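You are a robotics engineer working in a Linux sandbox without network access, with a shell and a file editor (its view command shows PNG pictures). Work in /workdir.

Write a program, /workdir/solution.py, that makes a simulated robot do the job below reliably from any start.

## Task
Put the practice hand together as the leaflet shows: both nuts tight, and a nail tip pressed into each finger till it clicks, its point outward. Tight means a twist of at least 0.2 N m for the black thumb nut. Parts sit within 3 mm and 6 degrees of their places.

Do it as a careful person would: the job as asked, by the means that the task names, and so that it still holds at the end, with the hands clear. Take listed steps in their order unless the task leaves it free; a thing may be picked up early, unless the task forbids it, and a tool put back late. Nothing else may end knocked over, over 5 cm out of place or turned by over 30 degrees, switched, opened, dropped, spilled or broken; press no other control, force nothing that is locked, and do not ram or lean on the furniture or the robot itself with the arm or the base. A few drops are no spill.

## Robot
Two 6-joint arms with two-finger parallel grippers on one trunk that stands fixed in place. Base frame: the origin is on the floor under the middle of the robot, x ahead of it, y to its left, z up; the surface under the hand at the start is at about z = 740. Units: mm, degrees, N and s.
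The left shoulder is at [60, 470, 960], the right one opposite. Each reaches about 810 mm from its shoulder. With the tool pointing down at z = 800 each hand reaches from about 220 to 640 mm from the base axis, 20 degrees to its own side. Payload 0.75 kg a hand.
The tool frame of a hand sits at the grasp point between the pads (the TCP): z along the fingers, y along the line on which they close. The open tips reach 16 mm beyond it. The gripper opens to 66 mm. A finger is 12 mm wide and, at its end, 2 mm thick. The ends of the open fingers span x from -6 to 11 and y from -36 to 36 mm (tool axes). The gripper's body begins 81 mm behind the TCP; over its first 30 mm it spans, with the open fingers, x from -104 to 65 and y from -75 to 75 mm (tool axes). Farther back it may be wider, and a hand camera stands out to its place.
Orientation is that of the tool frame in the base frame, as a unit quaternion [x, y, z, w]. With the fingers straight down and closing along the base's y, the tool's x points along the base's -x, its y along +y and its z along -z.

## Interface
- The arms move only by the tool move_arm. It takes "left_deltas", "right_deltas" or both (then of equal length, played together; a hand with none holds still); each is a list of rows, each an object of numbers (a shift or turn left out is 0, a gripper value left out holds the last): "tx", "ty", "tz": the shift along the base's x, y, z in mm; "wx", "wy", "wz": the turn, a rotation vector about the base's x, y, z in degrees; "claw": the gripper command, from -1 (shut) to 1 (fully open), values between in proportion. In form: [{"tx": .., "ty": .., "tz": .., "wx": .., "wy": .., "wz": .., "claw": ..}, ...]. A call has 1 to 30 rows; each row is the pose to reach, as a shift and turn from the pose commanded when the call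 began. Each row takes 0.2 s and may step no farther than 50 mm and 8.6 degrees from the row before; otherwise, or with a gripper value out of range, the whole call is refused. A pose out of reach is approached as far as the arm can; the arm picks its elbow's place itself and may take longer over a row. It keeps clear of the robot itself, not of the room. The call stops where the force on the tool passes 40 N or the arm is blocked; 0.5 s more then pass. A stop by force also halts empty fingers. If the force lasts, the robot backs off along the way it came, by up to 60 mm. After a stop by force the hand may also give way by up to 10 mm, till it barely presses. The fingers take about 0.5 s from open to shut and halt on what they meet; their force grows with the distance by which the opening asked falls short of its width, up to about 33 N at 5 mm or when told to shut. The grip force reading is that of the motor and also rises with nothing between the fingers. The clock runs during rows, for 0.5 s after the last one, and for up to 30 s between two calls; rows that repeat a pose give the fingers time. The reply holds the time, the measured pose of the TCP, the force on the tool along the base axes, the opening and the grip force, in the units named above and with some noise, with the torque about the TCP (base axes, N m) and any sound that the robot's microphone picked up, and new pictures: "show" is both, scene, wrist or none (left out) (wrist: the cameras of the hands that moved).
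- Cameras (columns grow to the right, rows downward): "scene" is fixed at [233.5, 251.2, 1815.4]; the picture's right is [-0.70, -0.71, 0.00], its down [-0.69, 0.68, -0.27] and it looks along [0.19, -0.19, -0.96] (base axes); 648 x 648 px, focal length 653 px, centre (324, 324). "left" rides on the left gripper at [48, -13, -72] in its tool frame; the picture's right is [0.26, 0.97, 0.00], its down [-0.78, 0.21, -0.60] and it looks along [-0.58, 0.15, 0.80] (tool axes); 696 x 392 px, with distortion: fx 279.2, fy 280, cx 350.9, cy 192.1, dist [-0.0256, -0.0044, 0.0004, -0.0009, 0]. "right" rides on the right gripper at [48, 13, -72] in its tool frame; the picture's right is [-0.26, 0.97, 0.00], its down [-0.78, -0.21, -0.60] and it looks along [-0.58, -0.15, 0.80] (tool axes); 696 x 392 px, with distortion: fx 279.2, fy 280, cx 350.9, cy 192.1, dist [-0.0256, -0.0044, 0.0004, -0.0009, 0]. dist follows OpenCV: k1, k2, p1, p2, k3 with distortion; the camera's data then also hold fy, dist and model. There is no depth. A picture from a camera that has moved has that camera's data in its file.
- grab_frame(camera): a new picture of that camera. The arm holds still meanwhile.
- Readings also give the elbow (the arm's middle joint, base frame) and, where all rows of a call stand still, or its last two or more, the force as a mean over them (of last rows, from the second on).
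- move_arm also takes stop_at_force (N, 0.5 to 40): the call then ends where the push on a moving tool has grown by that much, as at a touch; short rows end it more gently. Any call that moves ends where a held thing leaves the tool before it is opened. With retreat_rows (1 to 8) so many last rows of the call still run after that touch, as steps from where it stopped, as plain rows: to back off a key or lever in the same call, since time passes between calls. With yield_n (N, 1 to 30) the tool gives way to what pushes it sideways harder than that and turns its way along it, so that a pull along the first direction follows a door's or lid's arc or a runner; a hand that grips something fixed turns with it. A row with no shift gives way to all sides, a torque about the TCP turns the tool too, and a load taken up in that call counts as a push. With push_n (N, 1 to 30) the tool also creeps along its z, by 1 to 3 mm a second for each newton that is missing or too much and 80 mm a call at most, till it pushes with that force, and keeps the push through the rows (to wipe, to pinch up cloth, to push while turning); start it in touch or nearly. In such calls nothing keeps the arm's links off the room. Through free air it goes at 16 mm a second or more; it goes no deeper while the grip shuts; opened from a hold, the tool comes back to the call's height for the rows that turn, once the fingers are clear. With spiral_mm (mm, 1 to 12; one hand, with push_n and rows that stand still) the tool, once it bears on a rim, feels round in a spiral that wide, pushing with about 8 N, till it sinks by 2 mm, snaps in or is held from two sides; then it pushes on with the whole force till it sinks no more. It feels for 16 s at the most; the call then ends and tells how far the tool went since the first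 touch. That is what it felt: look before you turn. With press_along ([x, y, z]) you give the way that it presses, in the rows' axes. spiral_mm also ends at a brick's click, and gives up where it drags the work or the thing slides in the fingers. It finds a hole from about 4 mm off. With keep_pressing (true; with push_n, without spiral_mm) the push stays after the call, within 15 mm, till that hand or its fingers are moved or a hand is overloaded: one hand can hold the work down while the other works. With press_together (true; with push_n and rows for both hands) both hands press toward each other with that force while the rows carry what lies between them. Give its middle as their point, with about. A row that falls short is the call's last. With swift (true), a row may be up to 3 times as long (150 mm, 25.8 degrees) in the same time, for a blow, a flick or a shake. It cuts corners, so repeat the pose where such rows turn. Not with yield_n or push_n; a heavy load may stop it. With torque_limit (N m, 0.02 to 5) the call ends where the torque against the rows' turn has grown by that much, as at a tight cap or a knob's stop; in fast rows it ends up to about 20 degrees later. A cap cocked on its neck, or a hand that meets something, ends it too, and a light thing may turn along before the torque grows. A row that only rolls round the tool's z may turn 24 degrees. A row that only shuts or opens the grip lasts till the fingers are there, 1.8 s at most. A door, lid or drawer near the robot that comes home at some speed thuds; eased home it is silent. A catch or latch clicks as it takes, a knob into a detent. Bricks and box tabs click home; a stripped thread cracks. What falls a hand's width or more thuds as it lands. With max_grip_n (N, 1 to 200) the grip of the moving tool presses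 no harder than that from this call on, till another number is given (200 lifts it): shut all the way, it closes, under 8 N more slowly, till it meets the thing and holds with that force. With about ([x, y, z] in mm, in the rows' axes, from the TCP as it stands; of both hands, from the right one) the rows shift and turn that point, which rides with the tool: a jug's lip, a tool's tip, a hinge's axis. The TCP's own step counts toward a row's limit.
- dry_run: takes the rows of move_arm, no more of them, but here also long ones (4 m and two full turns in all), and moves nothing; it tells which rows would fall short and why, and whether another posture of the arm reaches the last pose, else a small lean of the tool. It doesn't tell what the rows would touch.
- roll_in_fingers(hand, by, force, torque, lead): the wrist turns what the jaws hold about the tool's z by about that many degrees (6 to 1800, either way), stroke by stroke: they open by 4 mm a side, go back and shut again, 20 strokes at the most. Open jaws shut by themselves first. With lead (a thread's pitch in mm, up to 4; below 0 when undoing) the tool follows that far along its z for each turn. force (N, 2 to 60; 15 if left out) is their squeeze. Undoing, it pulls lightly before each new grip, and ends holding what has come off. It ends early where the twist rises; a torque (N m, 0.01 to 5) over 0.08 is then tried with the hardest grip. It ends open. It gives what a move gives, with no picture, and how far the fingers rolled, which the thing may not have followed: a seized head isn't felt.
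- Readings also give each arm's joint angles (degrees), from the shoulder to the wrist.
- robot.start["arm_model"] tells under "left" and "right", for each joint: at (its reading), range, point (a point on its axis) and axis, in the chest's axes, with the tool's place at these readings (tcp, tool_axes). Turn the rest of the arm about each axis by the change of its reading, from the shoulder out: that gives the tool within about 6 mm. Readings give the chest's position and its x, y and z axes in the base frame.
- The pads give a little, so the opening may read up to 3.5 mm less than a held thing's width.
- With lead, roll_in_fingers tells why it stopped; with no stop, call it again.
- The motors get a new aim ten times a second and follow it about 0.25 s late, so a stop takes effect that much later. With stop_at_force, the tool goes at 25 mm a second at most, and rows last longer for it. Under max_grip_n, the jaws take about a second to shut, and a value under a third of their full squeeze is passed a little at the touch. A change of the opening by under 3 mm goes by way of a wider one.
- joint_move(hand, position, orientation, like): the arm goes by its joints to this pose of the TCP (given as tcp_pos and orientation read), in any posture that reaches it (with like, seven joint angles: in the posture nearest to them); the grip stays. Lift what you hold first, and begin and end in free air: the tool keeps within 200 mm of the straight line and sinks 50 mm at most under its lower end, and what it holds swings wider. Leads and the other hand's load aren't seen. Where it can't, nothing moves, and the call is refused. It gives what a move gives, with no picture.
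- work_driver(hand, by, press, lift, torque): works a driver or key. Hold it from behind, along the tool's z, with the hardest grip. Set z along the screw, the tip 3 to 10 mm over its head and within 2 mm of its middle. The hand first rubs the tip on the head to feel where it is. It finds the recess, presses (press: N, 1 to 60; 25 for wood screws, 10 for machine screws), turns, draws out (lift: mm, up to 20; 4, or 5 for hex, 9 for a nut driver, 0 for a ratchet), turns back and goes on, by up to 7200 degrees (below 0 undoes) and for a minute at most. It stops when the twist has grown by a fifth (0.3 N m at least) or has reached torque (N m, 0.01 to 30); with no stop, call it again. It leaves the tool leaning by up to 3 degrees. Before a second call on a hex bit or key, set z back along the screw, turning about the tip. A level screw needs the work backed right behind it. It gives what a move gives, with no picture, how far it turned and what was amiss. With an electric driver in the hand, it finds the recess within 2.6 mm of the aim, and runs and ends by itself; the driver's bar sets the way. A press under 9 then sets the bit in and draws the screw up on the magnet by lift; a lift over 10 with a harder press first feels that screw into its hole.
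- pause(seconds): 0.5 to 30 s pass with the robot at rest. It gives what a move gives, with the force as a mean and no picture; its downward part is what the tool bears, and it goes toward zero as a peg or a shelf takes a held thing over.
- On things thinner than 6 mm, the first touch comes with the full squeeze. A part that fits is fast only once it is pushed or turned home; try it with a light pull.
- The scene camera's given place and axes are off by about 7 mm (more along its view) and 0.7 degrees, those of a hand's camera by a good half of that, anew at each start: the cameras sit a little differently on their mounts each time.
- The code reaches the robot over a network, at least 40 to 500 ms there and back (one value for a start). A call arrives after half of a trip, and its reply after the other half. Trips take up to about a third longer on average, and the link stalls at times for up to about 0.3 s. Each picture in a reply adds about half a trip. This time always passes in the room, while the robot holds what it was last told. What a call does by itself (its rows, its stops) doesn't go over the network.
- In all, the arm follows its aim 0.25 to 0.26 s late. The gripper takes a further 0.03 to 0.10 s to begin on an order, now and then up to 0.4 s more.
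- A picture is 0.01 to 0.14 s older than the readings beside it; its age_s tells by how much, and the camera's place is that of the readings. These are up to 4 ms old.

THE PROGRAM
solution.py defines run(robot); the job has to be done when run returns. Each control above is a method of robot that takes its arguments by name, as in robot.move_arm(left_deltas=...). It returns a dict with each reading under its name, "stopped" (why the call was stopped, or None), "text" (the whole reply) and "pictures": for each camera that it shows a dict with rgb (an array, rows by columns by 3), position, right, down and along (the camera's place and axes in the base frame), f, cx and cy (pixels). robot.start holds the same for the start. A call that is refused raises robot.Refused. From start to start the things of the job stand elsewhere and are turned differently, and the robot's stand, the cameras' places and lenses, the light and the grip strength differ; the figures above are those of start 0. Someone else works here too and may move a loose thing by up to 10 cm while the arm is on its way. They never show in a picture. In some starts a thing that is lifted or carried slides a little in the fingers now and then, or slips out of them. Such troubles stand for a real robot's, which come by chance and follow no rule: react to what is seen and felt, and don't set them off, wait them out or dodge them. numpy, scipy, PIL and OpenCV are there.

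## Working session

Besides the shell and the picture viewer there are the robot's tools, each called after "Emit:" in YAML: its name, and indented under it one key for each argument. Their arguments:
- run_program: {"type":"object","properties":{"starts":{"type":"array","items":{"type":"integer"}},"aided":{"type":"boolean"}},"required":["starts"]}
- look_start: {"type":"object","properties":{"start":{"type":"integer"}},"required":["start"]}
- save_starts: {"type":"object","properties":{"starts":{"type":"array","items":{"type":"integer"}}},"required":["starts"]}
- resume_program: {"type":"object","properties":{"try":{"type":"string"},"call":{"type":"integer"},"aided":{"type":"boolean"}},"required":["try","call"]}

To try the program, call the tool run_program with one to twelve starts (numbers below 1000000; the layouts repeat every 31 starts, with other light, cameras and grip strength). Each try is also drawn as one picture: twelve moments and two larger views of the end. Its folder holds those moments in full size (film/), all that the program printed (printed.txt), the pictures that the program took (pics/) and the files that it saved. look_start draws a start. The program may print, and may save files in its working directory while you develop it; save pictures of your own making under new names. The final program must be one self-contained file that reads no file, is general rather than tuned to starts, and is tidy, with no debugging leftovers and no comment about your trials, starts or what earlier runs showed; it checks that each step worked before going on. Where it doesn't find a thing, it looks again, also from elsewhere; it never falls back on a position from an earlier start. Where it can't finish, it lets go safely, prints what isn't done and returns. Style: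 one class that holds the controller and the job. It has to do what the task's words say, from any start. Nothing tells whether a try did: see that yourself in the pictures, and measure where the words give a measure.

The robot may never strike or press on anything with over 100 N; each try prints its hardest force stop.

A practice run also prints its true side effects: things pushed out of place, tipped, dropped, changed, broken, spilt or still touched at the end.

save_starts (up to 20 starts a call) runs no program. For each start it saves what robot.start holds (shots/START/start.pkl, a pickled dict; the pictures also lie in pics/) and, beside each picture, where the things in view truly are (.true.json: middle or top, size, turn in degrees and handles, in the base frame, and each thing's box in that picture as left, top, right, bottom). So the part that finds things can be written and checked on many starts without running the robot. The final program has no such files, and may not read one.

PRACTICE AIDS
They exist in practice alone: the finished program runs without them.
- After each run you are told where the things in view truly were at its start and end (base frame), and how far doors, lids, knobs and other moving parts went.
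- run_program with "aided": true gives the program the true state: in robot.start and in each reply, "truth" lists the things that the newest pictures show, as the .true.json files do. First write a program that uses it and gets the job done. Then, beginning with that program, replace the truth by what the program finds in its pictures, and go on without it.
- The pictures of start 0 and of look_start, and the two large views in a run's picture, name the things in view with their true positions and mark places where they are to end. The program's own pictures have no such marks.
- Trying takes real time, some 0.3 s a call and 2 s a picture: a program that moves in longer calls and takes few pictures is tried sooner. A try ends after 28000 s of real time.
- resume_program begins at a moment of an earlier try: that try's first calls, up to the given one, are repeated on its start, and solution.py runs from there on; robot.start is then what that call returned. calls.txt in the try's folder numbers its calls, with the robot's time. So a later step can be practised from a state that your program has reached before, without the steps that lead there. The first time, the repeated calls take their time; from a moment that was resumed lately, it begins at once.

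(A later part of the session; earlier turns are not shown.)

```bash
cd /workdir/dev; ls; wc -l p*.py; cat mk.sh; cat e15.py; cat sm.py; cat tr.sh
```

```text
L.py
R.py
V.py
ba.py
ba8.pkl
base0.py
c1.py
c2.py
c3.py
c4.py
c5.py
c6.py
d1.py
d10.py
d11.py
d2.py
d3.py
d4.py
d5.py
d6.py
d7.py
d8.py
d9.py
dbg.py
e1.py
e10.py
e11.py
e12.py
e13.py
e14.py
e15.py
e16.py
e2.py
e3.py
e4.py
e5.py
e6.py
e7.py
e8.py
e9.py
ed.py
jt.py
mk.sh
mont.py
p0_geom.py
p1_arm.py
p2_vision.py
p3_models.py
p4_find.py
p5_plan.py
p6_control.py
p7_choose.py
p8_skills.py
res.py
sm.py
st.py
t1.py
t10.py
t11.py
t12.py
t13.py
t14.py
t15.py
t16.py
t17.py
t18.py
t19.py
t2.py
t3.py
t4.py
t5.py
t6.py
t7.py
t8.py
t9.py
tr.sh
vs.pkl
vs8.pkl
vs_pose.pkl
  108 p0_geom.py
  171 p1_arm.py
  256 p2_vision.py
  120 p3_models.py
  246 p4_find.py
  124 p5_plan.py
  406 p6_control.py
  132 p7_choose.py
  356 p8_skills.py
 1919 total
#!/bin/bash
cd /workdir; cat dev/p[0-9]*.py dev/dbg.py "$@" > solution.py; python3 -m py_compile solution.py; date
def probe(self,arm,step):
    if step.name!='rear nut' or getattr(self,'probed',0): return
    self.probed=1; out=[]; j=arm.joints[5]
    for a in [-2]*5+[-4]*6+[4]*14:
        self.roll(arm,a,2); out.append(f'{arm.joints[5]-j:.0f}:{self.twist(arm):.2f}')
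    self.say('  probe',*out)
Debug.probe=probe
def run(robot): guarded(robot,lambda b:b.assemble())
# summary of a run's traces: per move, attempts and troubles
import sys,glob,re
for f in sorted(glob.glob(f'/workdir/runs/{int(sys.argv[1]):03d}_start*/trace.txt')):
    if len(sys.argv)>2 and not any(f'_start{s}/' in f for s in sys.argv[2:]): continue
    out=[]; 
    for l in open(f):
        m=re.match(r'\[(\d+) (\d+)\] (.*)',l)
        if not m: out.append(['!'+l.strip()[:150],0,0]); continue
        t=m.group(3)
        if t.startswith('MOVE'):
            mm=re.match(r'MOVE (.*?) (-?[\d.]+) (left|right)',t); nm=mm.group(1).replace('nail of the ','N-').replace(' finger','').replace(' shell','')
            out.append([f"{m.group(1)}:{nm}({mm.group(3)[0]}{mm.group(2)}{' relay' if 'relay' in t else ''})",0,0])
        elif t.startswith('approach') and out: out[-1][1]+=1
        elif t.startswith('enter') and out: out[-1][2]+=1
        elif t.startswith(('TROUBLE','TEXT','DRAG','TIGHT','DONE','NOT','NOTE')): out.append([f"<{m.group(1)} {t[:110]}>",0,0])
        last=m.group(2)
    print(f.split('/')[-2],last+'s:',' '.join(o[0]+(f"x{o[1]-1}/{o[2]}" if o[1]>2 else '') for o in out))
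#!/bin/bash
# tr.sh RUN START FROM TO [grep -v pattern]
awk -v a=$3 -v b=$4 '{n=substr($1,2)+0; if(n>=a&&n<=b)print}' /workdir/runs/$(printf %03d $1)_start$2/trace.txt | sed -E 's/^(.* track [^]]*\]) \[.*/\1/; s/^\[([0-9]+) [0-9]+\]/\1/' | grep -Ev "${5:-XXXX}" | cut -c1-${W:-150}
```

```bash
cd /workdir/dev; cat p8_skills.py
```

```text
    # ------------------------------------------------------------ handling parts

    def room_for_jaws(self, tool, move):
        """How wide to open the jaws round a part."""
        for spare in (20, 15, 11, 8, 6):
            opening = min(move.width + spare, WIDE_OPEN)
            if self.clearance(shifted(tool, 1.5 * UP), opening, None, move.ignored) > min(spare / 5, 3):
                break
        return opening

    def grasp(self, move):
        """Shuts the jaws on a thing. Returns False if it lies so differently that the plan has to be renewed."""
        arm, thing = move.arm, move.thing
        planned = thing.pose @ move.grip
        self.travel(arm, self.short_of(arm, planned, 12) @ pose([0, 0, -26]), WIDE_OPEN)
        if (self.track(self.look(arm), thing, (2, 2, 0.5, 1, 1, 2)) or 0) < 0.6:
            self.lose(thing, 'is not where it was')
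        goal = thing.pose @ move.grip
        if norm(twist_between(planned, goal)) > 8:
            return False
        self.glide(arm, self.short_of(arm, goal, 20), opening=self.room_for_jaws(goal, move))
        miss = self.approach(arm, goal, tolerance=0.7 if thing.kind == 'nail' else 1.2)
        if norm(miss) > 4:
            raise RuntimeError(f'the jaws did not get round the {thing.kind}')
        self.hold(arm, opening=0, max_grip_n=FIRM_GRIP)
        self.say('   closed', arm.width, self.reply[arm.name + '_grip_force'], twist_between(arm.tool, goal))  #D
        if not -5 < arm.width - move.width < 4:
            raise RuntimeError(f'the jaws missed the {thing.kind}')
        return True

    def lift(self, move):
        arm, thing, self.move = move.arm, move.thing, move
        arm.held, thing.local, thing.width = thing, inverse(arm.tool) @ thing.pose, arm.width
        thing.local[1, 3] -= carry(thing.local @ move.grip, TIP)[1]
        self.glide(arm, shifted(arm.tool, UP * 20), 4)

    def release(self, move):
        arm = move.arm
        self.press(arm, 0 * UP, 1)
        arm.held = None
        self.hold(arm, opening=self.room_for_jaws(arm.tool, move))
        self.glide(arm, arm.tool @ pose([0, 0, -32]), 5)
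        self.hold(arm, opening=WIDE_OPEN)

    def set_down(self, move):
        arm, thing = move.arm, move.thing
        self.travel(arm, self.short_of(arm, move.goal @ move.grip, 15))
        self.track_held(self.look(arm), arm)
        goal = move.goal @ move.grip
        ground = ground_under(self.slabs(), move.goal[None, :3, 3])[0]
        self.glide(arm, shifted(goal, UP * (ground - carry(goal @ thing.local, thing.form.points)[:, 2].min())), 3)
        self.release(move)
        thing.pose = flat(*thing.pose[:2, 3], ground, yaw_of(thing.pose))
        if (self.track(self.look(arm), thing, (2, 2, 0.5, 0.5, 0.5, 3)) or 0) < 0.68:
            self.lose(thing, 'does not lie as it was put down')

    def put_aside(self, move):
        """Puts the held part down on the nearest free spot."""
        spots, costs = self.free_spots(move.thing)
        costs += strain(move.arm, spots @ move.grip) + norm((spots - move.thing.pose)[:, :3, 3], axis=1) / 200
        best = min(np.argsort(costs)[:15],
                   key=lambda index: costs[index] + self.crowding(spots[index] @ move.grip, move.width, move.ignored))
        move.goal = spots[best]
        self.set_down(move)

    def offset(self, thing, step):
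        """How far the mouth of a part is from where it belongs."""
        return carry(thing.pose, step.mouth) - carry(self.seat_of(step), step.mouth)

    def sits(self, thing, step):
        offset, turned = self.offset(thing, step), inverse(self.seat_of(step)) @ thing.pose
        period = SYMMETRY.get(thing.kind, 360)
        askew = thing.kind not in ROUND and abs((yaw_of(turned) + period / 2) % period - period / 2) > 5
        return norm(offset[:2]) < 2.5 and -2.5 < offset[2] < step.stop + 2.5 and tilt_of(turned) < 5 and not askew

    def tool_over(self, move, step, height):
        """The tool's pose with the held part this far above its seat."""
        return shifted(self.seat_of(step) @ move.turn, UP * height) @ inverse(move.thing.local)

    def take_aim(self, move, step):
        """Measures the held part and its seat, from aside if the one hides the other, and ends short of the seat."""
        arm, base, nail = move.arm, step.base.part if step.base else self.rest, step.kind == 'nail'
        scores = []
        for aside in ASIDES[nail:]:
            tool = self.short_of(arm, self.tool_over(move, step, step.entry), 16) @ pose(aside)
            if any(aside) and (strain(arm, tool) > 5 or self.clearance(tool, arm.width, arm.held) < 5):
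                continue
            self.travel(arm, tool)
            view = self.look(arm)
            if (self.track_held(view, arm) or 0) < 0.4 or tilt_of(move.grip @ move.thing.local) > 25:
                raise RuntimeError(f'the {step.name} has shifted in the jaws')
            scores.append(self.track(view, base, (1, 1, 0.4, 0.1, 0.1, 1 if nail else 0.4)))
            if (scores[-1] or 0) > 0.55 and np.diag(base.spread)[:2].max() < 0.5 ** 2:
                break
        if any(scores) and max(filter(None, scores)) < 0.45:
            self.lose(self.rest, 'is not where it was')
        hover = self.short_of(arm, self.tool_over(move, step, step.entry), 16)
        if norm(twist_between(arm.tool, hover)) > 5:
            self.glide(arm, hover, 12)

    def bear_down(self, move, step, forces, height, aim=0 * UP):
        """Presses the held part down and toward its place, ever harder. Returns True once it is below a height."""
        for force in forces:
            offset = self.offset(move.thing, step) - aim
            if offset[2] < height or self.clicked:
                break
            sideways = np.interp(norm(offset[:2]), (0.7, 1.2, 2.5), (0, 3, 5)) * unit(offset * [1, 1, 0])
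            self.press(move.arm, -force * UP - sideways)
            self.say('  press', force, offset, '->', self.offset(move.thing, step), move.arm.force, move.arm.width)  #D
        return self.offset(move.thing, step)[2] < height or self.clicked

    def slide_on(self, move, step, attempt):
        """One try at getting the held part onto its studs, pins, peg or socket, and down to its seat."""
        arm, thing, nail = move.arm, move.thing, step.kind == 'nail'
        scatter = rz(137 * attempt) @ [0.15 * max(attempt - 2, 0), 0, 0]
        goal = shifted(self.tool_over(move, step, step.entry + 1), scatter)
        miss = self.approach(arm, goal, carry(thing.local, step.mouth), 0.65)
        if norm(miss[:2]) > (1.5 if nail else 2.5):
            return False
        self.inch(arm, (miss[2] - 1.5) * UP)
        self.say('  enter', self.offset(thing, step), arm.force)  #D
        if not self.bear_down(move, step, (3, 7, 12) if nail else (3, 3.5), step.entry - 2, scatter):
            return False
        if not nail:
            self.glide(arm, self.tool_over(move, step, max(step.entry - 7, step.stop)), 1.5)
            self.bear_down(move, step, (3,), step.entry - 5)
        self.track_held(self.look(arm), arm)
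        offset = self.offset(thing, step)
        self.say('  in', offset, twist_between(self.seat_of(step) @ move.turn, thing.pose)[3:], arm.force, arm.width)  #D
        if not self.clicked and (offset[2] > step.entry - (2 if nail else 3) or norm(offset[:2]) > 2.5):
            return False
        if nail:
            return self.bear_down(move, step, (12, 17, 22, 27, 32), -3) or self.offset(thing, step)[2] < step.stop + 1
        if offset[2] > step.stop + 3:
            self.glide(arm, self.tool_over(move, step, step.stop), 4)
        return self.bear_down(move, step, (3, 6, 6, 10), step.stop + 1) or \
            self.offset(thing, step)[2] < max(step.stop + 2, step.entry - 15)

    def insert(self, move, step):
        """Brings the held part over its seat, slides it home and lets go."""
        arm, thing, self.clicked = move.arm, move.thing, False
        for attempt in range(12):
            self.take_aim(move, step)
            if self.slide_on(move, step, attempt):
                break
            self.glide(arm, shifted(arm.tool, UP * (step.entry + 10 - self.offset(thing, step)[2])), 3)
        else:
            raise RuntimeError(f'the {step.name} does not go on')
        self.say('  seated', self.offset(thing, step))  #D
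        self.release(move)
        self.inspect(arm, thing, self.seat_of(step) @ move.turn @ pose(UP * step.stop * (not self.clicked)))

    def inspect(self, arm, thing, expected):
        """Measures a part that has just been let go, starting from where it was and from where it should be."""
        view, before = self.look(arm), self.rest.pose
        self.track(view, self.rest)
        best = max((fit([view], thing.form, self.rest.pose @ inverse(before) @ prior, loose(0.6, 0.6, 1, 1, 1, 1.5),
                        self.bodies(thing) + [(MAT, self.mat)], (6, 3, 2)) for prior in (expected, thing.pose)),
                   key=lambda one: one.score - 0.02 * norm(twist_between(one.pose, expected)))
        thing.pose, thing.spread = best.pose, best.spread
        self.say('  final', round(best.score, 2), twist_between(self.rest.pose @ inverse(before) @ expected, thing.pose))  #D
        if best.score < 0.55 and not self.clicked:
            self.lose(thing, 'is not on its seat')

    def carry_out(self, move, step=None):
        if move.cost >= OUT_OF_REACH:
            raise RuntimeError(f'the {move.thing.kind} is out of reach')
        self.say('MOVE', step.name if step else '~' + move.thing.kind, round(move.cost, 1), move.arm.name, carry(move.grip, TIP), turn_vector(move.grip[:3, :3] @ DOWN).round(), self.where(move.goal), 'relay' * (move.turn is None))  #D
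        if self.grasp(move):
            self.lift(move)
            if move.turn is None:
                self.set_down(move)
            else:
                self.insert(move, step)

    def drag(self, pull):
        """Pulls the rest along a series of poses by one of its handles."""
        rest, grips = self.rest, grips_for('rest')
        rows = np.nonzero(norm(grips.tools[:, :3, :3] @ TIP + grips.tools[:, :3, 3] - pull.handle, axis=1) < 1)[0]
        costs = np.array([strain(arm, pull.way[:, None] @ grips.tools[rows]).max(axis=0) for arm in self.arms])
        costs += grips.costs[rows] + self.dice.random(costs.shape) * self.mishaps / 2
        options = [(costs[hand, index] + self.crowding(rest.pose @ grips.tools[rows[index]], grips.widths[rows[0]], ()),
                    hand, rows[index]) for hand, index in zip(*np.divmod(np.argsort(costs, axis=None)[:25], len(rows)))]
        cost, hand, row = min(options)
        arm = self.arms[hand]
        self.say('MOVE rest', round(cost, 1), arm.name, pull.handle, len(pull.way) - 1, self.where(pull.way[-1]))  #D
        if cost >= OUT_OF_REACH:
            raise RuntimeError('the rest cannot be pulled nearer')
        move = Record(arm=arm, thing=rest, grip=grips.tools[row], width=grips.widths[row], ignored=())
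        if not self.grasp(move):
            return
        grip = inverse(rest.pose) @ arm.tool
        tools = rest.pose @ inverse(pull.way[0]) @ pull.way @ grip
        self.follow(arm, [tool for pair in zip(tools, tools[1:]) for tool in steps_along(straight(*pair), 6)], DRAG_FORCE)
        heading = unit((tools[-1] - tools[-2])[:3, 3])
        self.play(arm, [shifted(arm.aim, heading * np.clip((tools[-1] - arm.tool)[:3, 3] @ heading, 0, 15) * share)
                        for share in (0.4, 0.8, 1, 1)])
        rest.pose = flat(*(arm.tool @ inverse(grip))[:2, 3], MAT_TOP, yaw_of(arm.tool @ inverse(grip)))
        self.pulls += 1
        self.release(move)
        self.glide(arm, arm.tool @ pose([0, 0, -45]))
        view, pivot = self.look(arm), carry(rest.pose, pull.handle)
        best = max((fit([view], rest.form, pose(pivot, rz(angle)) @ shifted(rest.pose, -pivot),
                        loose(6, 6, 0.3, 0.1, 0.1, 5), self.bodies(rest) + [(MAT, self.mat)], (20, 10, 5, 2.5))
                    for angle in (0, -8, 8, -16, 16)), key=lambda one: one.score)
        self.say('  dragged', round(best.score, 2), twist_between(pull.way[-1], best.pose)[[0, 1, 5]])  #D
        rest.pose, rest.spread = best.pose, best.spread
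        if best.score < 0.7:
            self.lose(rest, 'did not follow the pull')

    def wound_back(self, arm, step, inset=0.0):
        """The tool round a nut, rolled back as far as it goes, with the nut `inset` mm along the jaws."""
        tool = pose(self.seat_of(step)[:3, 3]) @ SCREWING
        return tool @ flat(0, 0, 0, -STROKE - read_joints(arm.shoulder, arm.errors, tool)[5]) @ pose([-inset, 0, 0])

    def twist(self, arm):
        """The torque against the tool's clockwise roll."""
        return -arm.read[:3, 2] @ self.reply[arm.name + '_moment']

    def tighten(self, step):
        """Screws a nut down in strokes, then twists it as hard as the jaws can. Returns True if it is tight."""
        arm = min(self.arms, key=lambda one: strain(one, self.wound_back(one, step)))
        nut, seated, torque, friction = step.part, False, 0, []
        self.travel(arm, self.short_of(arm, self.wound_back(arm, step), 25), WIDE_OPEN)
        if (self.track(self.look(arm), self.rest, (1, 1, 0.4, 0.1, 0.1, 0.4)) or 1) < 0.45:
            self.lose(self.rest, 'is not where it was')
        self.hold(arm, opening=42)
        for _ in range(13):
            goal = self.wound_back(arm, step, TIP[0] if seated else 0.5)
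            miss = carry(goal, TIP) - carry(arm.tool, TIP)
            if seated or norm(miss[:2]) > 2.5 or abs(miss[2]) > 4:
                self.glide(arm, self.short_of(arm, goal, 14))
                self.approach(arm, goal)
            self.press(arm, 0 * UP, 1)
            self.hold(arm, opening=0, max_grip_n=FIRM_GRIP)
            if arm.width < 20:
                raise RuntimeError(f'the jaws missed the {step.name}')
            if seated:
                twists = []
                while len(twists) < 5 and arm.width > 21:
                    self.roll(arm, 14, 5)
                    twists.append(self.twist(arm) - np.median(friction))
                torque = np.median(twists[-3:] or 0)
                self.say('TIGHT', np.round(twists, 2), np.median(friction).round(2), arm.width, self.reply[arm.name + '_grip_force'])  #D
                self.probe(arm, step)  #D
                seated = torque > TIGHT_TORQUE / 2
            else:
                self.roll(arm, 2 * STROKE, 10.5, torque_limit=TIGHT_TORQUE)
                seated = bool(self.reply['stopped']) or self.twist(arm) > TIGHT_TORQUE
                self.say('  stroke', miss, arm.joints[5].round(), self.reply[arm.name + '_moment'], arm.width, seated)  #D
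            self.hold(arm, opening=38)
            if torque > TIGHT_TORQUE:
                break
            self.roll(arm, -STROKE - arm.joints[5], 23)
            friction.append(-self.twist(arm))
        self.glide(arm, shifted(arm.tool, UP * 30))
        self.hold(arm, opening=WIDE_OPEN)
        self.track(self.look(arm), nut, (0.3, 0.3, 4, 0.1, 0.1, 0.1))
        self.say('NOTE nut', self.offset(nut, step))  #D
        return torque > TIGHT_TORQUE and self.offset(nut, step)[2] < 3

    # ------------------------------------------------------------ the job

    def search(self, kind):
        """Looks for a kind of thing where it was last seen or there is a hint of it, and all over the table."""
        visited = []
        for surveyor in [None, None, *sorted(self.arms, key=lambda one: one.parked), None, None, None]:
            hunches = [point for point in self.hunches if all(norm(point - other) > 40 for other in visited)]
            if not self.lacking(kind):
                break
            if surveyor:
                self.identify(self.survey(surveyor))
            elif hunches:
                arm = min(self.arms, key=lambda one: norm(one.shoulder - hunches[0]) + 60 * one.parked)
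                heading = bearing(hunches[0] - arm.shoulder)
                visited.append(hunches[0])
                self.identify([self.look_at(arm, hunches[0], 240, heading + change) for change in (-110, 0, 110)])
            self.hunches = self.hunches[:2] + hunches[:2]

    def spares(self, kind):
        """The things of a kind that aren't built in yet."""
        self.search(kind)
        spares = [thing for thing in self.things if thing.kind == kind and not thing.step]
        if not spares:
            raise RuntimeError(f'no {kind} is to be found')
        return spares

    def fetch_rest(self):
        """One move toward having the rest where the arms reach all of it. Returns True once it is there."""
        self.spares('rest')
        for kind in FORMS:
            self.search(kind)
        pull = self.plan_drag(2 + self.pulls / 2)
        if pull and pull.in_the_way:
            self.carry_out(self.plan(pull.in_the_way[0], None, [(self.rest.form, frame) for frame in pull.swept]))
        elif pull:
            self.drag(pull)
        return not pull

    def fit_part(self, step):
        """One move toward having a step's part on its seat. Returns True once it is there."""
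        self.spares('rest')
        spares = self.spares(step.kind)
        for thing in spares:
            if self.sits(thing, step):
                step.part, thing.step = thing, step
                return True
        self.carry_out(min((self.plan(thing, step) for thing in spares), key=lambda move: move.cost), step)
        return False

    def recover(self):
        """Puts down what is held, and gets the jaws clear."""
        for arm in self.arms:
            if arm.held:
                self.put_aside(self.move)
            elif not arm.parked:
                self.hold(arm, opening=min(arm.width + 8, WIDE_OPEN))
                self.glide(arm, arm.tool @ pose([0, 0, -30 * (arm.tool[2, 3] < MAT_TOP + 120)]))

    def persist(self, action, *arguments):
        """Repeats an action till it returns True, and recovers from what goes wrong on the way."""
        self.mishaps, troubled = 0, False
        for _ in range(30):
            try:
                if troubled:
                    self.recover()
                troubled = False
                if self.mishaps > 8:
                    break
                if action(*arguments):
                    return True
            except (RuntimeError, self.robot.Refused) as trouble:
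                self.say('TROUBLE', trouble)  #D
                if isinstance(trouble, self.robot.Refused):
                    self.forget_aims()
                self.mishaps, troubled = self.mishaps + 1, True
        return False

    def assemble(self):
        jobs = [('find the mat', self.get_bearings), ('bring the rest within reach', self.fetch_rest)]
        for step in self.steps:
            jobs.append((f'fit the {step.name}', self.fit_part, step))
            if step.kind == 'nut':
                jobs.append((f'tighten the {step.name}', self.tighten, step))
        while jobs and self.persist(*jobs[0][1:]):
            del jobs[0]
        self.persist(self.stand_clear)
        print(f'Not done: {jobs[0][0]}, and the {len(jobs) - 1} steps after it.' if jobs else
              'The practice hand is put together.')

    def stand_clear(self):
        for arm in sorted(self.arms, key=lambda one: -SIDE[one.name] * one.tool[1, 3]):
            if not arm.parked:
                self.park(arm)
        return True
```

```bash
cd /workdir/dev; cat p5_plan.py p6_control.py
```

```text
# ---------------------------------------------------------------- the leaflet's steps and the grips

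def leaflet_steps():
    """Each step seats a part on the rest or on an earlier step's part, from `entry` mm above its seat.

    `mouth` is the point of the part that has to meet its mate. It slides on till it is `stop` mm above its seat.
    """
    def step(name, kind, seat, entry, base=None, mouth=0.0, stop=0.0):
        return Record(name=name, kind=kind, seat=seat, entry=entry, base=base, mouth=np.array([mouth, 0, 0]),
                      stop=stop, part=None)

    risers = [step(f'{name} riser', 'riser', flat(*stud, 12), 63.5) for name, stud in zip(('rear', 'front'), STUDS)]
    bolster = step('bolster', 'bolster', flat(82, 10, 12, 90), 11.5)
    palm = step('palm shell', 'palm', flat(-46, 10, 30), 45.5, mouth=-14)
    dome = step('domed shell', 'dome', flat(-46, 10, 48), 27.5, mouth=-14)
    nuts = [step(f'{name} nut', 'nut', flat(*stud, 62), 13.5, stop=6.5) for name, stud in zip(('rear', 'front'), STUDS)]
    fingers, nails = [], []
    for (x, y, yaw), name, kind in zip(
            PEGS, ('thumb', 'index finger', 'middle finger', 'ring finger', 'little finger'),
            ('thumb', 'medium finger', 'long finger', 'medium finger', 'short finger')):
        half = FINGERS[kind][0] / 2
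        fingers.append(step(name, kind, flat(x, y, 10, yaw) @ flat(half - 10, 0, 0), 7.5, palm, mouth=10 - half))
        nails.append(step(f'nail of the {name}', 'nail', flat(half - 12.5, 0, 11.2), 6, fingers[-1], stop=2))
    return risers + [bolster, palm] + fingers + [dome] + nuts + nails


# Place and width of what the rest can be pulled by.
HANDLES = [((*POST, 24), 27.8), ((*STUDS[0], 24), 5.9)] + [((*pin, 16), 5.9) for pin in PINS]
# Where the jaws' tips may pinch a part: point, direction along the jaws, width, and cost.
PINCHES = {
    'riser': [((0, 0, z), yaw, 28, cost) for yaw in range(0, 180, 15) for z, cost in ((8, 0), (13, 0.8))],
    'nut': [((0, 0, z), yaw, 25.5, cost) for yaw in range(0, 180, 15) for z, cost in ((6, 0), (10, 1))],
    'bolster': [((x, 0, 14), 0, 48, abs(x) / 40) for x in (0, -22, 22, -45, 45)],
    'palm': [((-40, 0, 5.5), 0, 56.5, 0), ((-52, 0, 5.5), 0, 56.5, 0.6), ((0, 2.6, 14), 0, 43.2, 0.6),
             ((25, 2.6, 14), 0, 43.2, 1)],
    'dome': [((-40, 0, 5), 0, 56.5, 0), ((-52, 0, 5), 0, 56.5, 0.6), ((-40, 0, 8), 0, 56.5, 1.5)],
    **{kind: [((10 - length / 2, 0, 3.5), 0, 13.2, 0), ((6 - length / 2, 0, 3.5), 0, 13.2, 0.4),
              ((tang + 10 - length / 2, 0, 7.5), 0, width, 0.3), ((length / 2 - 32, 0, 7), 0, width, 0.4),
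              ((tang + 10 - length / 2, 0, 11.5), 0, width, 1.2)]
       for kind, (length, width, tang) in FINGERS.items()},
    'nail': [((0.8, 0, 0.5), 0, 14, 0)],
    'rest': [(place, yaw, width, 0) for place, width in HANDLES for yaw in range(0, 180, 30)],
}


@lru_cache(None)
def grips_for(kind):
    """All grips on an upright part: tool poses in its frame, widths, costs, and further costs at its seat."""
    leans = (0, -10, 10, -18, 18, -25, 25, -31, 31, -37, 37, 43)
    cants = (0, -9, 9, -18, 18, -27, 27) if kind in FINGERS else (0, -9, 9, -16, 16) if kind == 'bolster' else (0,)
    rows = []
    for point, yaw, width, cost in PINCHES[kind]:
        overhang = abs(point[0] + FINGERS[kind][0] / 2 - 10) / 12 if kind in FINGERS else 0
        rows += [(pose(point, tool_axes(yaw + flip, lean, cant)) @ pose(-TIP), width,
                  cost + (lean / (15 if kind == 'nail' else 28)) ** 2 + abs(cant) / 6,
                  OUT_OF_REACH if cant else overhang)
                 for flip in (0, 180) for lean in leans for cant in cants if width > 14 or not cant]
    floor = PLATE_TOP + 1 if kind == 'rest' else FORMS[kind].points[:, 2].min()
    rows = [row for row in rows if all(
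        carry(frame, form.points)[:, 2].min() > floor and
        (kind == 'rest' or gap((form, frame), (FORMS[kind], pose()), 0) > -0.3)
        for form, frame in gripper_bodies(row[0], row[1] + 1))]
    return Record(**dict(zip(('tools', 'widths', 'costs', 'seating'), map(np.array, zip(*rows)))))


def righting(kind, frame):
    """Grips on a toppled part, and the attitude from which it falls onto its next better side."""
    form, grips = FORMS[kind], grips_for(kind)
    axis = unit(np.cross(UP, frame[2, :3]) * [1, kind in ROUND, 0])
    closing = grips.tools[:, :3, 1]
    usable = abs(closing @ axis) > 0.99 if kind in ROUND else (abs(closing[:, 2]) < 0.01) & (grips.widths > 14)
    tools = pose(form.middle, turn(axis * (tilt_of(frame) - 29))) @ pose(-form.middle) @ grips.tools[usable]
    attitude = turn(axis * (60 - tilt_of(frame)))
    return (Record(tools=tools, widths=grips.widths[usable], costs=grips.costs[usable], seating=grips.seating[usable]),
            pose(-UP * (form.points @ attitude[2]).min(), attitude))


def turns_of(kind):
    """The turns that leave a part looking the same."""
    return np.array([flat(0, 0, 0, yaw) for yaw in range(0, 360, SYMMETRY.get(kind, 360))])


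def pull_arc(handle, heading):
    """The poses that the rest takes, in its own frame, as a handle is pulled along a heading that turns with it."""
    offset, pull = np.multiply(handle, [1, 1, 0]), rz(heading)[:, 0] * PULL_STRIDE
    spin = np.cross(offset, pull)[2] / (FRICTION_RADIUS ** 2 + offset @ offset) / RAD
    stride = pose(offset + pull, rz(spin)) @ pose(-offset)
    return [np.linalg.matrix_power(stride, count) for count in range(11)]


def pull_effort(starts, ends):
    """About how many pulls it takes to get the rest from some poses to others."""
    cosine = np.clip((starts[..., :2, 0] * ends[..., :2, 0]).sum(axis=-1), -1, 1)
    return np.hypot(norm((starts - ends)[..., :2, 3], axis=-1), 200 * np.arccos(cosine)) / 100


def plate_gaps(rests, points):
    """How near the plate comes to a set of points, for each of many poses of the rest."""
    local = (points[:, :2] - rests[..., None, :2, 3]) @ rests[..., :2, :2]
    return norm(np.maximum(abs(local) - PLATE_SIZE / 2, 0), axis=-1).min(axis=-1)


def footprint(form):
    """Points spread over a body as seen from above, in its own frame."""
    return form.middle + form.half * [(x, y, 0) for x in np.linspace(-1, 1, 7) for y in (-1, 0, 1)]


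FRICTION_RADIUS, PULL_STRIDE = 115, 14
PULLS = np.array([[pull_arc(place, heading) for heading in range(0, 360, 30)] for place, _ in HANDLES])
REST_PLACES = np.array([flat(x, y, 0, yaw) for x in range(-110, 51, 10) for y in range(-40, 91, 10)
                        for yaw in range(0, 360, 10)])
# The tool on a nut's seat while it screws the nut down, and how far it turns either way.
SCREWING, STROKE = pose(UP * 22, DOWN), 150
SPOTS = np.array([flat(x, y, 0, yaw) for x in range(-125, 126, 25) for y in range(-525, 526, 25)
                  for yaw in range(0, 360, 30)])

# Where a tool goes, in its own axes, to see a seat past the part that it holds.
ASIDES = [(0, 0, 0), (-42, 0, 0), (-15, 70, -12), (-15, -70, -12), (-90, 0, -25), (45, 0, -25), (0, 0, 0)]
# Where an arm looks first: point on its half of the mat, distance, heading of the camera, opening of the jaws.
SURVEY = [(-120, 440, 300, 0, 66), (-150, 340, 280, -20, 20), (-70, 200, 290, -40, 66), (-70, 90, 280, -130, 20),
          (-160, 100, 310, -190, 20), (90, 0, 310, -190, 20), (170, 40, 310, -190, 20), (100, 220, 290, -50, 20),
          (50, 360, 290, -120, 20), (0, 510, 310, -110, 20), (130, 470, 310, -180, 20), (230, 350, 290, -190, 66)]


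# ---------------------------------------------------------------- the controller and the job

WIDE_OPEN, FIRM_GRIP = 66, 60
RELAY_COST = 3
DRAG_FORCE, TIGHT_TORQUE = 15, 0.21


class HandBuilder:
    """Drives the robot through the leaflet's steps."""

    def __init__(self, robot):
        self.robot = robot
        self.arms = [self.new_arm(hand) for hand in HANDS]
        self.steps = leaflet_steps()
        self.things, self.hunches = [], []
        self.mat = self.rest = self.reply = self.lost = self.move = None
        self.dice, self.mishaps, self.pulls, self.clicked = np.random.default_rng(0), 0, 0, False
        self.note(robot.start)

    # ------------------------------------------------------------ moving

    def new_arm(self, hand):
        start = self.robot.start
        picture = start['pictures'][hand]
        return Record(name=hand, shoulder=np.add(start['chest position'], start['arm_model'][hand]['point'][1]),
                      ways=np.zeros(6), trims=np.zeros((2, 6)), errors=np.zeros(len(ERROR_SIGMAS)),
                      mount=inverse(self.read_pose(start, hand)) @ camera_pose(picture), maps=lens_maps(picture),
                      gains=white_balance(picture['rgb']), aim=None, held=None, parked=False)

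    @staticmethod
    def read_pose(reply, hand):
        return pose(reply[hand + '_tcp_pos'], Rotation.from_quat(reply[hand + '_orientation']).as_matrix())

    def note(self, reply):
        self.reply = reply
        for arm in self.arms:
            arm.read = self.read_pose(reply, arm.name)
            joints = np.delete(reply[arm.name + '_joint angles'], 2)
            joints[[0, 3, 5]] *= -SIDE[arm.name]
            arm.joints = best_joints(arm.shoulder, arm.read, joints)
            arm.tool = true_tool(arm.shoulder, arm.errors, arm.joints)
            arm.width = reply[arm.name + '_gripper_width']
            arm.force = np.array(reply[arm.name + '_force'])
            if arm.held:
                arm.held.pose = arm.tool @ arm.held.local

    def call(self, control, **arguments):
        self.note(getattr(self.robot, control)(**arguments))
        text = self.reply['text']
        self.clicked |= 'snap' in text or 'click' in text
        stopped = self.reply['stopped'] or 'an arm fell short of its pose' * ('out of reach' in text)
        if stopped:
            self.forget_aims()
        for arm in self.arms:
            if arm.held and ('left the tool' in stopped or arm.width < arm.held.width / 2):
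                thing, arm.held = arm.held, None
                self.lose(thing, 'slipped out of the jaws')
        if stopped and 'torque grew' not in stopped:
            raise RuntimeError(stopped)

    def forget_aims(self):
        for arm in self.arms:
            arm.aim = None

    def aim_of(self, arm):
        """The commanded pose. Where it isn't known, the present pose is commanded outright."""
        if arm.aim is None:
            arm.aim = chain(arm.shoulder, self.lead(arm, arm.joints, 0))[0]
            with suppress(self.robot.Refused):
                self.call('joint_move', hand=arm.name, position=arm.aim[:3, 3].tolist(),
                          orientation=Rotation.from_matrix(arm.aim[:3, :3]).as_quat().tolist(),
                          like=self.reply[arm.name + '_joint angles'])
        return arm.aim

    def play(self, arm, aims, opening=None, **options):
        """Commands a series of poses."""
        queue = [self.aim_of(arm)]
        for aim in aims:
            last, step = queue[-1], twist_between(queue[-1], aim)
            count = int(max(norm(step[:3]) / 49, norm(step[3:]) / 8.5)) + 1
            queue += [twisted(last, step * (index + 1) / count) for index in range(count)]
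        for first in range(1, len(queue), 30):
            batch = queue[first:first + 30]
            rows = [dict(zip(('tx', 'ty', 'tz', 'wx', 'wy', 'wz'), twist_between(arm.aim, aim).round(5).tolist()))
                    for aim in batch]
            if opening is not None:
                rows[0]['claw'] = float(np.clip(2 * opening / WIDE_OPEN - 1, -1, 1))
            arm.aim = batch[-1]
            self.call('move_arm', **{arm.name + '_deltas': rows}, **options)

    def send(self, arm, joint_aims, **options):
        self.play(arm, [chain(arm.shoulder, np.clip(joints, *JOINT_RANGE.T))[0] for joints in joint_aims], **options)

    def hold(self, arm, **options):
        self.play(arm, [self.aim_of(arm)], **options)

    def roll(self, arm, angle, stride, **options):
        """Turns the tool about its own axis."""
        aim = self.aim_of(arm)
        rows = [dict(zip(('wx', 'wy', 'wz'), (aim[:3, 2] * part).tolist()))
                for part in np.linspace(0, angle, int(abs(angle) / stride) + 2)[1:]]
        arm.aim = aim @ flat(0, 0, 0, angle)
        self.call('move_arm', **{arm.name + '_deltas': rows}, **options)

    @staticmethod
    def lead(arm, joints, ways):
        """The aims that bring the joints to these angles, against weight and friction, as they move in `ways`."""
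        return joints + joint_lag(joints, ways) + arm.trims[0] + arm.trims[1] * ways

    def press(self, arm, force, rows=3):
        """Bears on what the tool touches with this force; none takes the load off it."""
        torques = push_torques(arm.joints, force)
        arm.ways = np.clip(torques / 0.5, -1, 1).round()
        easy = self.lead(arm, arm.joints, arm.ways)
        self.send(arm, [easy + torques * JOINT_GIVE * (row + 1) / rows for row in range(rows)])

    def follow(self, arm, tools, push=0.0, **options):
        """Takes the tool through true poses, pushing along its way with a force."""
        aims, last = [], arm.joints
        for before, tool in zip([arm.tool, *tools], tools):
            joints = read_joints(arm.shoulder, arm.errors, tool)
            moves = abs(joints - last) > 0.05
            arm.ways[moves] = np.sign(joints - last)[moves]
            last = np.where(moves, joints, last)
            force = push * unit(carry(tool, TIP) - carry(before, TIP))
            aims.append(self.lead(arm, joints, arm.ways) + push_torques(joints, force) * JOINT_GIVE)
        self.send(arm, aims, **options)

    def learn_lag(self, arm):
        """After a move through free air, notes how far each joint has stayed behind its aim."""
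        miss = np.clip(joints_for(arm.shoulder, arm.aim) - self.lead(arm, arm.joints, arm.ways), -0.5, 0.5)
        arm.trims += 0.08 * np.array([miss, miss * arm.ways])

    def glide(self, arm, goal, stride=8, **options):
        self.follow(arm, steps_along(sweep(arm.shoulder, arm.tool, goal), stride), **options)

    @staticmethod
    def short_of(arm, goal, height):
        """A pose above the goal and nearer the shoulder, from which no joint has to turn back."""
        return shifted(goal, height * (UP - 0.4 * unit(wrist_centre(arm.shoulder, goal) * [1, 1, 0])))

    def inch(self, arm, shift):
        """A small shift without any turn, in which the shoulder only sinks and the elbow only opens."""
        _, axes, places = chain(arm.shoulder, arm.joints)
        slopes = np.cross(axes[:3], places[3] - places[:3]).T * RAD
        waist, _, elbow = np.linalg.solve(slopes, shift)
        elbow = min(elbow, 0)
        shoulder = max((shift[2] - slopes[2, 2] * elbow) / slopes[2, 1], 0)
        if abs(waist) > 0.025:
            slack = self.lead(arm, arm.joints, np.sign(waist))[0] - joints_for(arm.shoulder, arm.aim)[0]
            waist += slack * (slack * waist > 0)
        self.play(arm, [shifted(arm.aim, slopes @ [waist, shoulder, elbow] * share) for share in (0.6, 1)])

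    def approach(self, arm, goal, point=TIP, tolerance=0.9):
        """Comes down on a pose so that a point of the tool meets its place. Returns the shift still lacking."""
        self.glide(arm, self.short_of(arm, goal, 7), 4)
        self.learn_lag(arm)
        outward = unit(wrist_centre(arm.shoulder, goal) * [1, 1, 0])
        trace = []  #D
        for _ in range(5):
            miss = carry(goal, point) - carry(arm.tool, point)
            trace.append((miss @ rz(bearing(outward))).round(1))  #D
            if miss[2] > -0.9 and norm((miss - outward * min(miss @ outward, 0))[:2]) < tolerance:
                break
            self.inch(arm, 0.7 * miss - 0.08 * outward * (miss @ outward))
        self.say('   approach', *trace, twist_between(arm.tool, goal)[3:].round(1))  #D
        return carry(goal, point) - carry(arm.tool, point)

    def clearance(self, tool, opening, load=None, ignored=()):
        """How far the gripper and its load would be from the things, the table, the wall and the leaflet."""
        moving = gripper_bodies(tool, opening) + ([(load.form, tool @ load.local)] if load else [])
        points = np.vstack([carry(frame, form.points) for form, frame in moving])
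        x, y, z = carry(inverse(self.mat), points).T
        leaflet = np.maximum(195 + 0.45 * z - x, abs(y - 65) - 300)
        least = min(25, (points[:, 2] - ground_under([(self.mat, MAT_SIZE)], points)).min(), leaflet.min(), y.min() + TABLE_SIDE)
        for body in self.bodies(load, *ignored):
            for part in moving:
                least = min(least, gap(part, body, max(least, 0)))
        return least

    def travel(self, arm, goal, opening=None):
        """Goes to a pose by the lowest way that is clear, once the other arm is out of the way."""
        for other in self.arms:
            if other is not arm and not other.parked:
                self.park(other)
        arm.parked = False
        self.swing(arm, goal, opening)

    def swing(self, arm, goal, opening=None):
        far = norm((goal - arm.tool)[:2, 3]) > 60
        for rise in (0, 12, 25, 40, 60, 85, 120):
            level = max(arm.tool[2, 3], goal[2, 3], far * (MAT_TOP + 62)) + rise
            first, last = (shifted(tool, UP * (level - tool[2, 3])) for tool in (arm.tool, goal))
            across = sweep(arm.shoulder, first, last)
            if self.mat is None or all(self.clearance(tool, max(arm.width, opening or 0), arm.held) > 8 + 6 * far
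                                       for tool in [first] + steps_along(across, 18, 12)):
                break
        way = steps_along(sweep(arm.shoulder, arm.tool, first), 20) + steps_along(across, 36, 8)
        self.follow(arm, way + steps_along(sweep(arm.shoulder, last, goal), 20) + [goal], opening=opening)
        self.learn_lag(arm)

    def park(self, arm):
        self.swing(arm, pose([300, 440 * SIDE[arm.name], 960], DOWN))
        arm.parked = True

    # ------------------------------------------------------------ seeing

    def bodies(self, *ignored):
        things = [(thing.form, thing.pose) for thing in self.things if not any(thing is other for other in ignored)]
        return things + [(HOLDER, self.mat @ place) for place in HOLDER_PLACES]

    def look(self, arm):
        self.hold(arm, show='wrist')
        view = make_view(self.reply['pictures'][arm.name], arm.maps, arm.gains)
        view.joints, view.opening = arm.joints, arm.width
        place_view(view, arm)
        return view

    def viewpoint(self, arm, point, distance, heading):
        """A tool pose from which the clear part of the picture shows a point, as steeply as the arm can."""
        sight = unit(arm.mount[:3, :3] @ [0, -0.38, 1])
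        sideways = unit(np.cross(point - arm.shoulder, UP))
        for slant in range(0, 60, 8):
            for change in (0, -45, 45, -90, 90, 180):
                axes = turn(sideways * slant) @ tool_axes(heading + change, -12)
                tool = pose(point - axes @ (sight * distance + arm.mount[:3, 3]), axes)
                if strain(arm, tool) < 1 and self.clearance(tool, WIDE_OPEN) > 24:
                    return tool
        return None

    def look_at(self, arm, point, distance, heading, opening=WIDE_OPEN):
        tool = self.viewpoint(arm, point, distance, heading)
        if tool is not None:
            self.travel(arm, tool, None if arm.held else opening)
        return self.look(arm)

    def survey(self, arm):
        """Pictures of the arm's half of the table."""
        side = SIDE[arm.name]
        return [self.look_at(arm, carry(self.mat, [x, side * y, 0]), distance, side * heading, opening)
                for x, y, distance, heading, opening in SURVEY]

    def get_bearings(self):
        """Finds the mat, calibrates both arms on it and finds all the things."""
        self.stand_clear()
        for picture in (self.robot.grab_frame(camera='scene'), self.robot.start):
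            scene = picture['pictures']['scene']
            if self.mat is None:
                self.mat = find_mat(make_view(scene, lens_maps(scene), white_balance(scene['rgb'])))
        if self.mat is None:
            raise RuntimeError('the work mat is not to be seen')
        views = []
        for arm in self.arms:
            own = self.survey(arm)
            gains = white_balance(np.vstack([view.rgb[:130] for view in own]))
            arm.gains *= gains
            for view in own:
                view.rgb *= gains
            for span in (30, 12, 5):
                calibrate(arm, own, None, span)
            for span in (70, 40, 20, 10, 6, 4, 2.5):
                agreement = calibrate(arm, own, self.mat, span, with_grid=span < 7)
            self.say('calibrated', arm.name, round(agreement, 2), arm.errors)  #D
            if agreement < 0.8:
                raise RuntimeError(f'the {arm.name} camera could not be lined up with the mat')
            views += own
        self.identify(views)
        return True

    def slabs(self):
        """The flat tops on which a part may come to lie, from the lowest up."""
        slabs = [(self.mat, MAT_SIZE)]
        if not self.lacking('rest'):
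            slabs.append((self.rest.pose @ pose(UP * PLATE_TOP), PLATE_SIZE))
            slabs += [(thing.pose @ pose(thing.form.middle + thing.form.half * UP), 2 * thing.form.half[:2])
                      for thing in self.riders()]
        return sorted(slabs, key=lambda slab: slab[0][2, 3])

    def riders(self):
        return [thing for thing in self.things if thing.step]

    def lacking(self, kind):
        wanted = max(1, sum(step.kind == kind for step in self.steps))
        return wanted - sum(thing.kind == kind for thing in self.things)

    def identify(self, views):
        """Adds the things that aren't known yet and show in the pictures, the large and the plain cases first."""
        found = []
        if self.lost and self.lacking(self.lost.kind):
            found = [self.match(views, self.lost.kind, [(self.lost.pose, loose(4, 4, 3, 3, 3, 4))])]
            self.admit(found, 0.75)
        if self.lacking('rest'):
            self.admit(self.matches(views, colour_maps(views, self.slabs(), 16), 'rest', np.eye(3)), 0.6)
        maps = colour_maps(views, self.slabs(), 14)
        for thing in self.riders():
            for tint, points in thing.form.pieces:
                maps[tint] = np.minimum(maps[tint], vacancy(self.mat, [carry(thing.pose, points)]))
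        for kinds in (('palm', 'dome', 'bolster'), FINGERS, ('riser', 'nut', 'nail')):
            for kind in filter(self.lacking, kinds):
                found += self.matches(views, maps, kind, np.eye(3))
            self.admit(found, 0.8 if kinds is FINGERS else 0.68)
        for kind in filter(self.lacking, FORMS):
            for side in SIDES[kind][1:]:
                found += self.matches(views, maps, kind, side)
        self.admit(found, 0.72)
        found += [self.rummage(views, match) for match in self.doubtful(found)[:4]]
        self.admit(found, 0.64)
        self.hunches = [match.pose[:3, 3] for match in self.doubtful(found)]

    def is_free(self, kind, frame):
        """Whether a thing could be here without sharing its room with a known one."""
        form = FORMS[kind]
        raised = carry(frame, form.points)[:, 2].min() > MAT_TOP + PLATE_TOP - 3
        return all(gap((form, frame), (other, place), 0) > (-6.5 if raised else -4) and
                   (other is not form or norm(carry(frame, form.middle) - carry(place, form.middle)) > 10)
                   for other, place in self.bodies(*(self.riders() if kind == 'rest' else [self.rest] * int(raised))))

    def match(self, views, kind, ways):
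        """The best fit of a kind of thing from any of several (pose, spread) beginnings."""
        form, others = FORMS[kind], self.bodies() + [(MAT, self.mat)]
        chosen = best_views(views, form, ways[0][0], 3)
        best = max((fit(chosen, form, *way, others, (7, 3.5, 2.5)) for way in ways), key=lambda one: one.score)
        best.score *= min(1, best.count / 60)
        return Record(kind=kind, form=form, step=None, **vars(best))

    def matches(self, views, maps, kind, side):
        """Fits of a kind of thing at the places where the colour maps suggest it."""
        taken = [carry(frame, points) for other, frame in self.bodies(*self.riders()) for _, points in other.pieces
                 if kind != 'nail' and np.ptp(points[:, 0]) < PLATE_SIZE[0] - 1]
        vacant, found = vacancy(self.mat, taken + [carry(self.mat, LEAFLET_FOOT)]), []
        for place in likely_places(maps, vacant, self.mat, kind, side, self.lacking(kind) + 5 + 4 * (kind in ROUND)):
            ways = lying_poses(FORMS[kind], self.slabs(), place)
            if kind == 'nail' and side[2, 2] > 0.99:
                ways = [(self.mat @ holder, loose(1, 1, 0.5, 0.3, 0.3, 2)) for holder in HOLDER_PLACES
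                        if norm((self.mat @ holder - place)[:2, 3]) < 10] or ways
            ways = [way for way in ways if self.is_free(kind, way[0])]
            if ways:
                found.append(self.match(views, kind, ways))
        return found

    def rummage(self, views, match):
        """Improves a doubtful fit by beginning anew from odd poses round it."""
        for scale in np.linspace(1.6, 0.6, 20):
            middle = pose(match.form.middle)
            guess = twisted(match.pose @ middle, self.dice.normal(size=6) * scale * [3, 3, 5, 10, 10, 8])
            trial = self.match(views, match.kind, [(guess @ inverse(middle), loose(6, 6, 6, 12, 12, 12))])
            sunk = carry(trial.pose, trial.form.points)[:, 2].min() < TABLE_TOP - 2
            if trial.score > match.score and not sunk and self.is_free(trial.kind, trial.pose):
                match = trial
        return match

    def doubtful(self, matches):
        """The fits that may still be things that are lacking, the best first."""
        return [match for match in sorted(matches, key=lambda match: -match.score)
                if match.score > 0 and self.lacking(match.kind) and self.is_free(match.kind, match.pose)]

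    def admit(self, matches, least):
        for match in self.doubtful(matches):
            if match.score > least and self.doubtful([match]):
                self.things.append(match)
                if match.kind == 'rest':
                    self.shift_rest(match.pose)
                    self.rest = match
                self.say('found', match.kind, round(match.score, 2), self.where(match.pose))  #D

    def shift_rest(self, frame):
        """Takes the seated parts along to a new pose of the rest."""
        for thing in self.things:
            if thing.step:
                thing.pose = frame @ inverse(self.rest.pose) @ thing.pose

    def lose(self, thing, how):
        self.things = [other for other in self.things if other is not thing]
        self.lost, self.hunches = thing, [thing.pose[:3, 3]]
        raise RuntimeError(f'the {thing.kind} {how}')

    def track(self, view, thing, drift=(0.5, 0.5, 0.3, 0.1, 0.1, 0.3)):
        """Updates a thing's pose from a picture. Returns how well it matches, or None if it is out of view."""
        others = self.bodies(thing) + [(MAT, self.mat)]
        result = fit([view], thing.form, thing.pose, thing.spread + loose(*drift), others, (6, 3, 2))
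        if result.count < 25:
            return None
        if result.score < 0.75:
            wider = fit([view], thing.form, thing.pose, thing.spread + loose(5, 5, *drift[2:5], 8), others, (20, 10, 5, 2.5))
            if wider.score > result.score + 0.1:
                result = wider
        self.say('   track', thing.kind, round(result.score, 2), result.count, twist_between(thing.pose, result.pose), np.sqrt(np.diag(result.spread)))  #D
        if result.score > 0.5:
            if thing.kind in ROUND:
                result.pose = result.pose @ flat(0, 0, 0, yaw_of(inverse(result.pose) @ thing.pose))
            if thing is self.rest:
                self.shift_rest(result.pose)
            thing.pose, thing.spread = result.pose, result.spread
        return result.score

    def track_held(self, view, arm):
        """Updates how the held part sits in the jaws."""
        thing = arm.held
        restate = lever(thing.pose[:3, 3] - carry(arm.tool, TIP)) @ both(arm.tool)
        thing.spread = restate @ loose(0.7, 0.3, 0.5, 1.5, 2, 1.5) @ restate.T
        score = self.track(view, thing, (0.1,) * 6)
        thing.local = inverse(arm.tool) @ thing.pose
        return score
```

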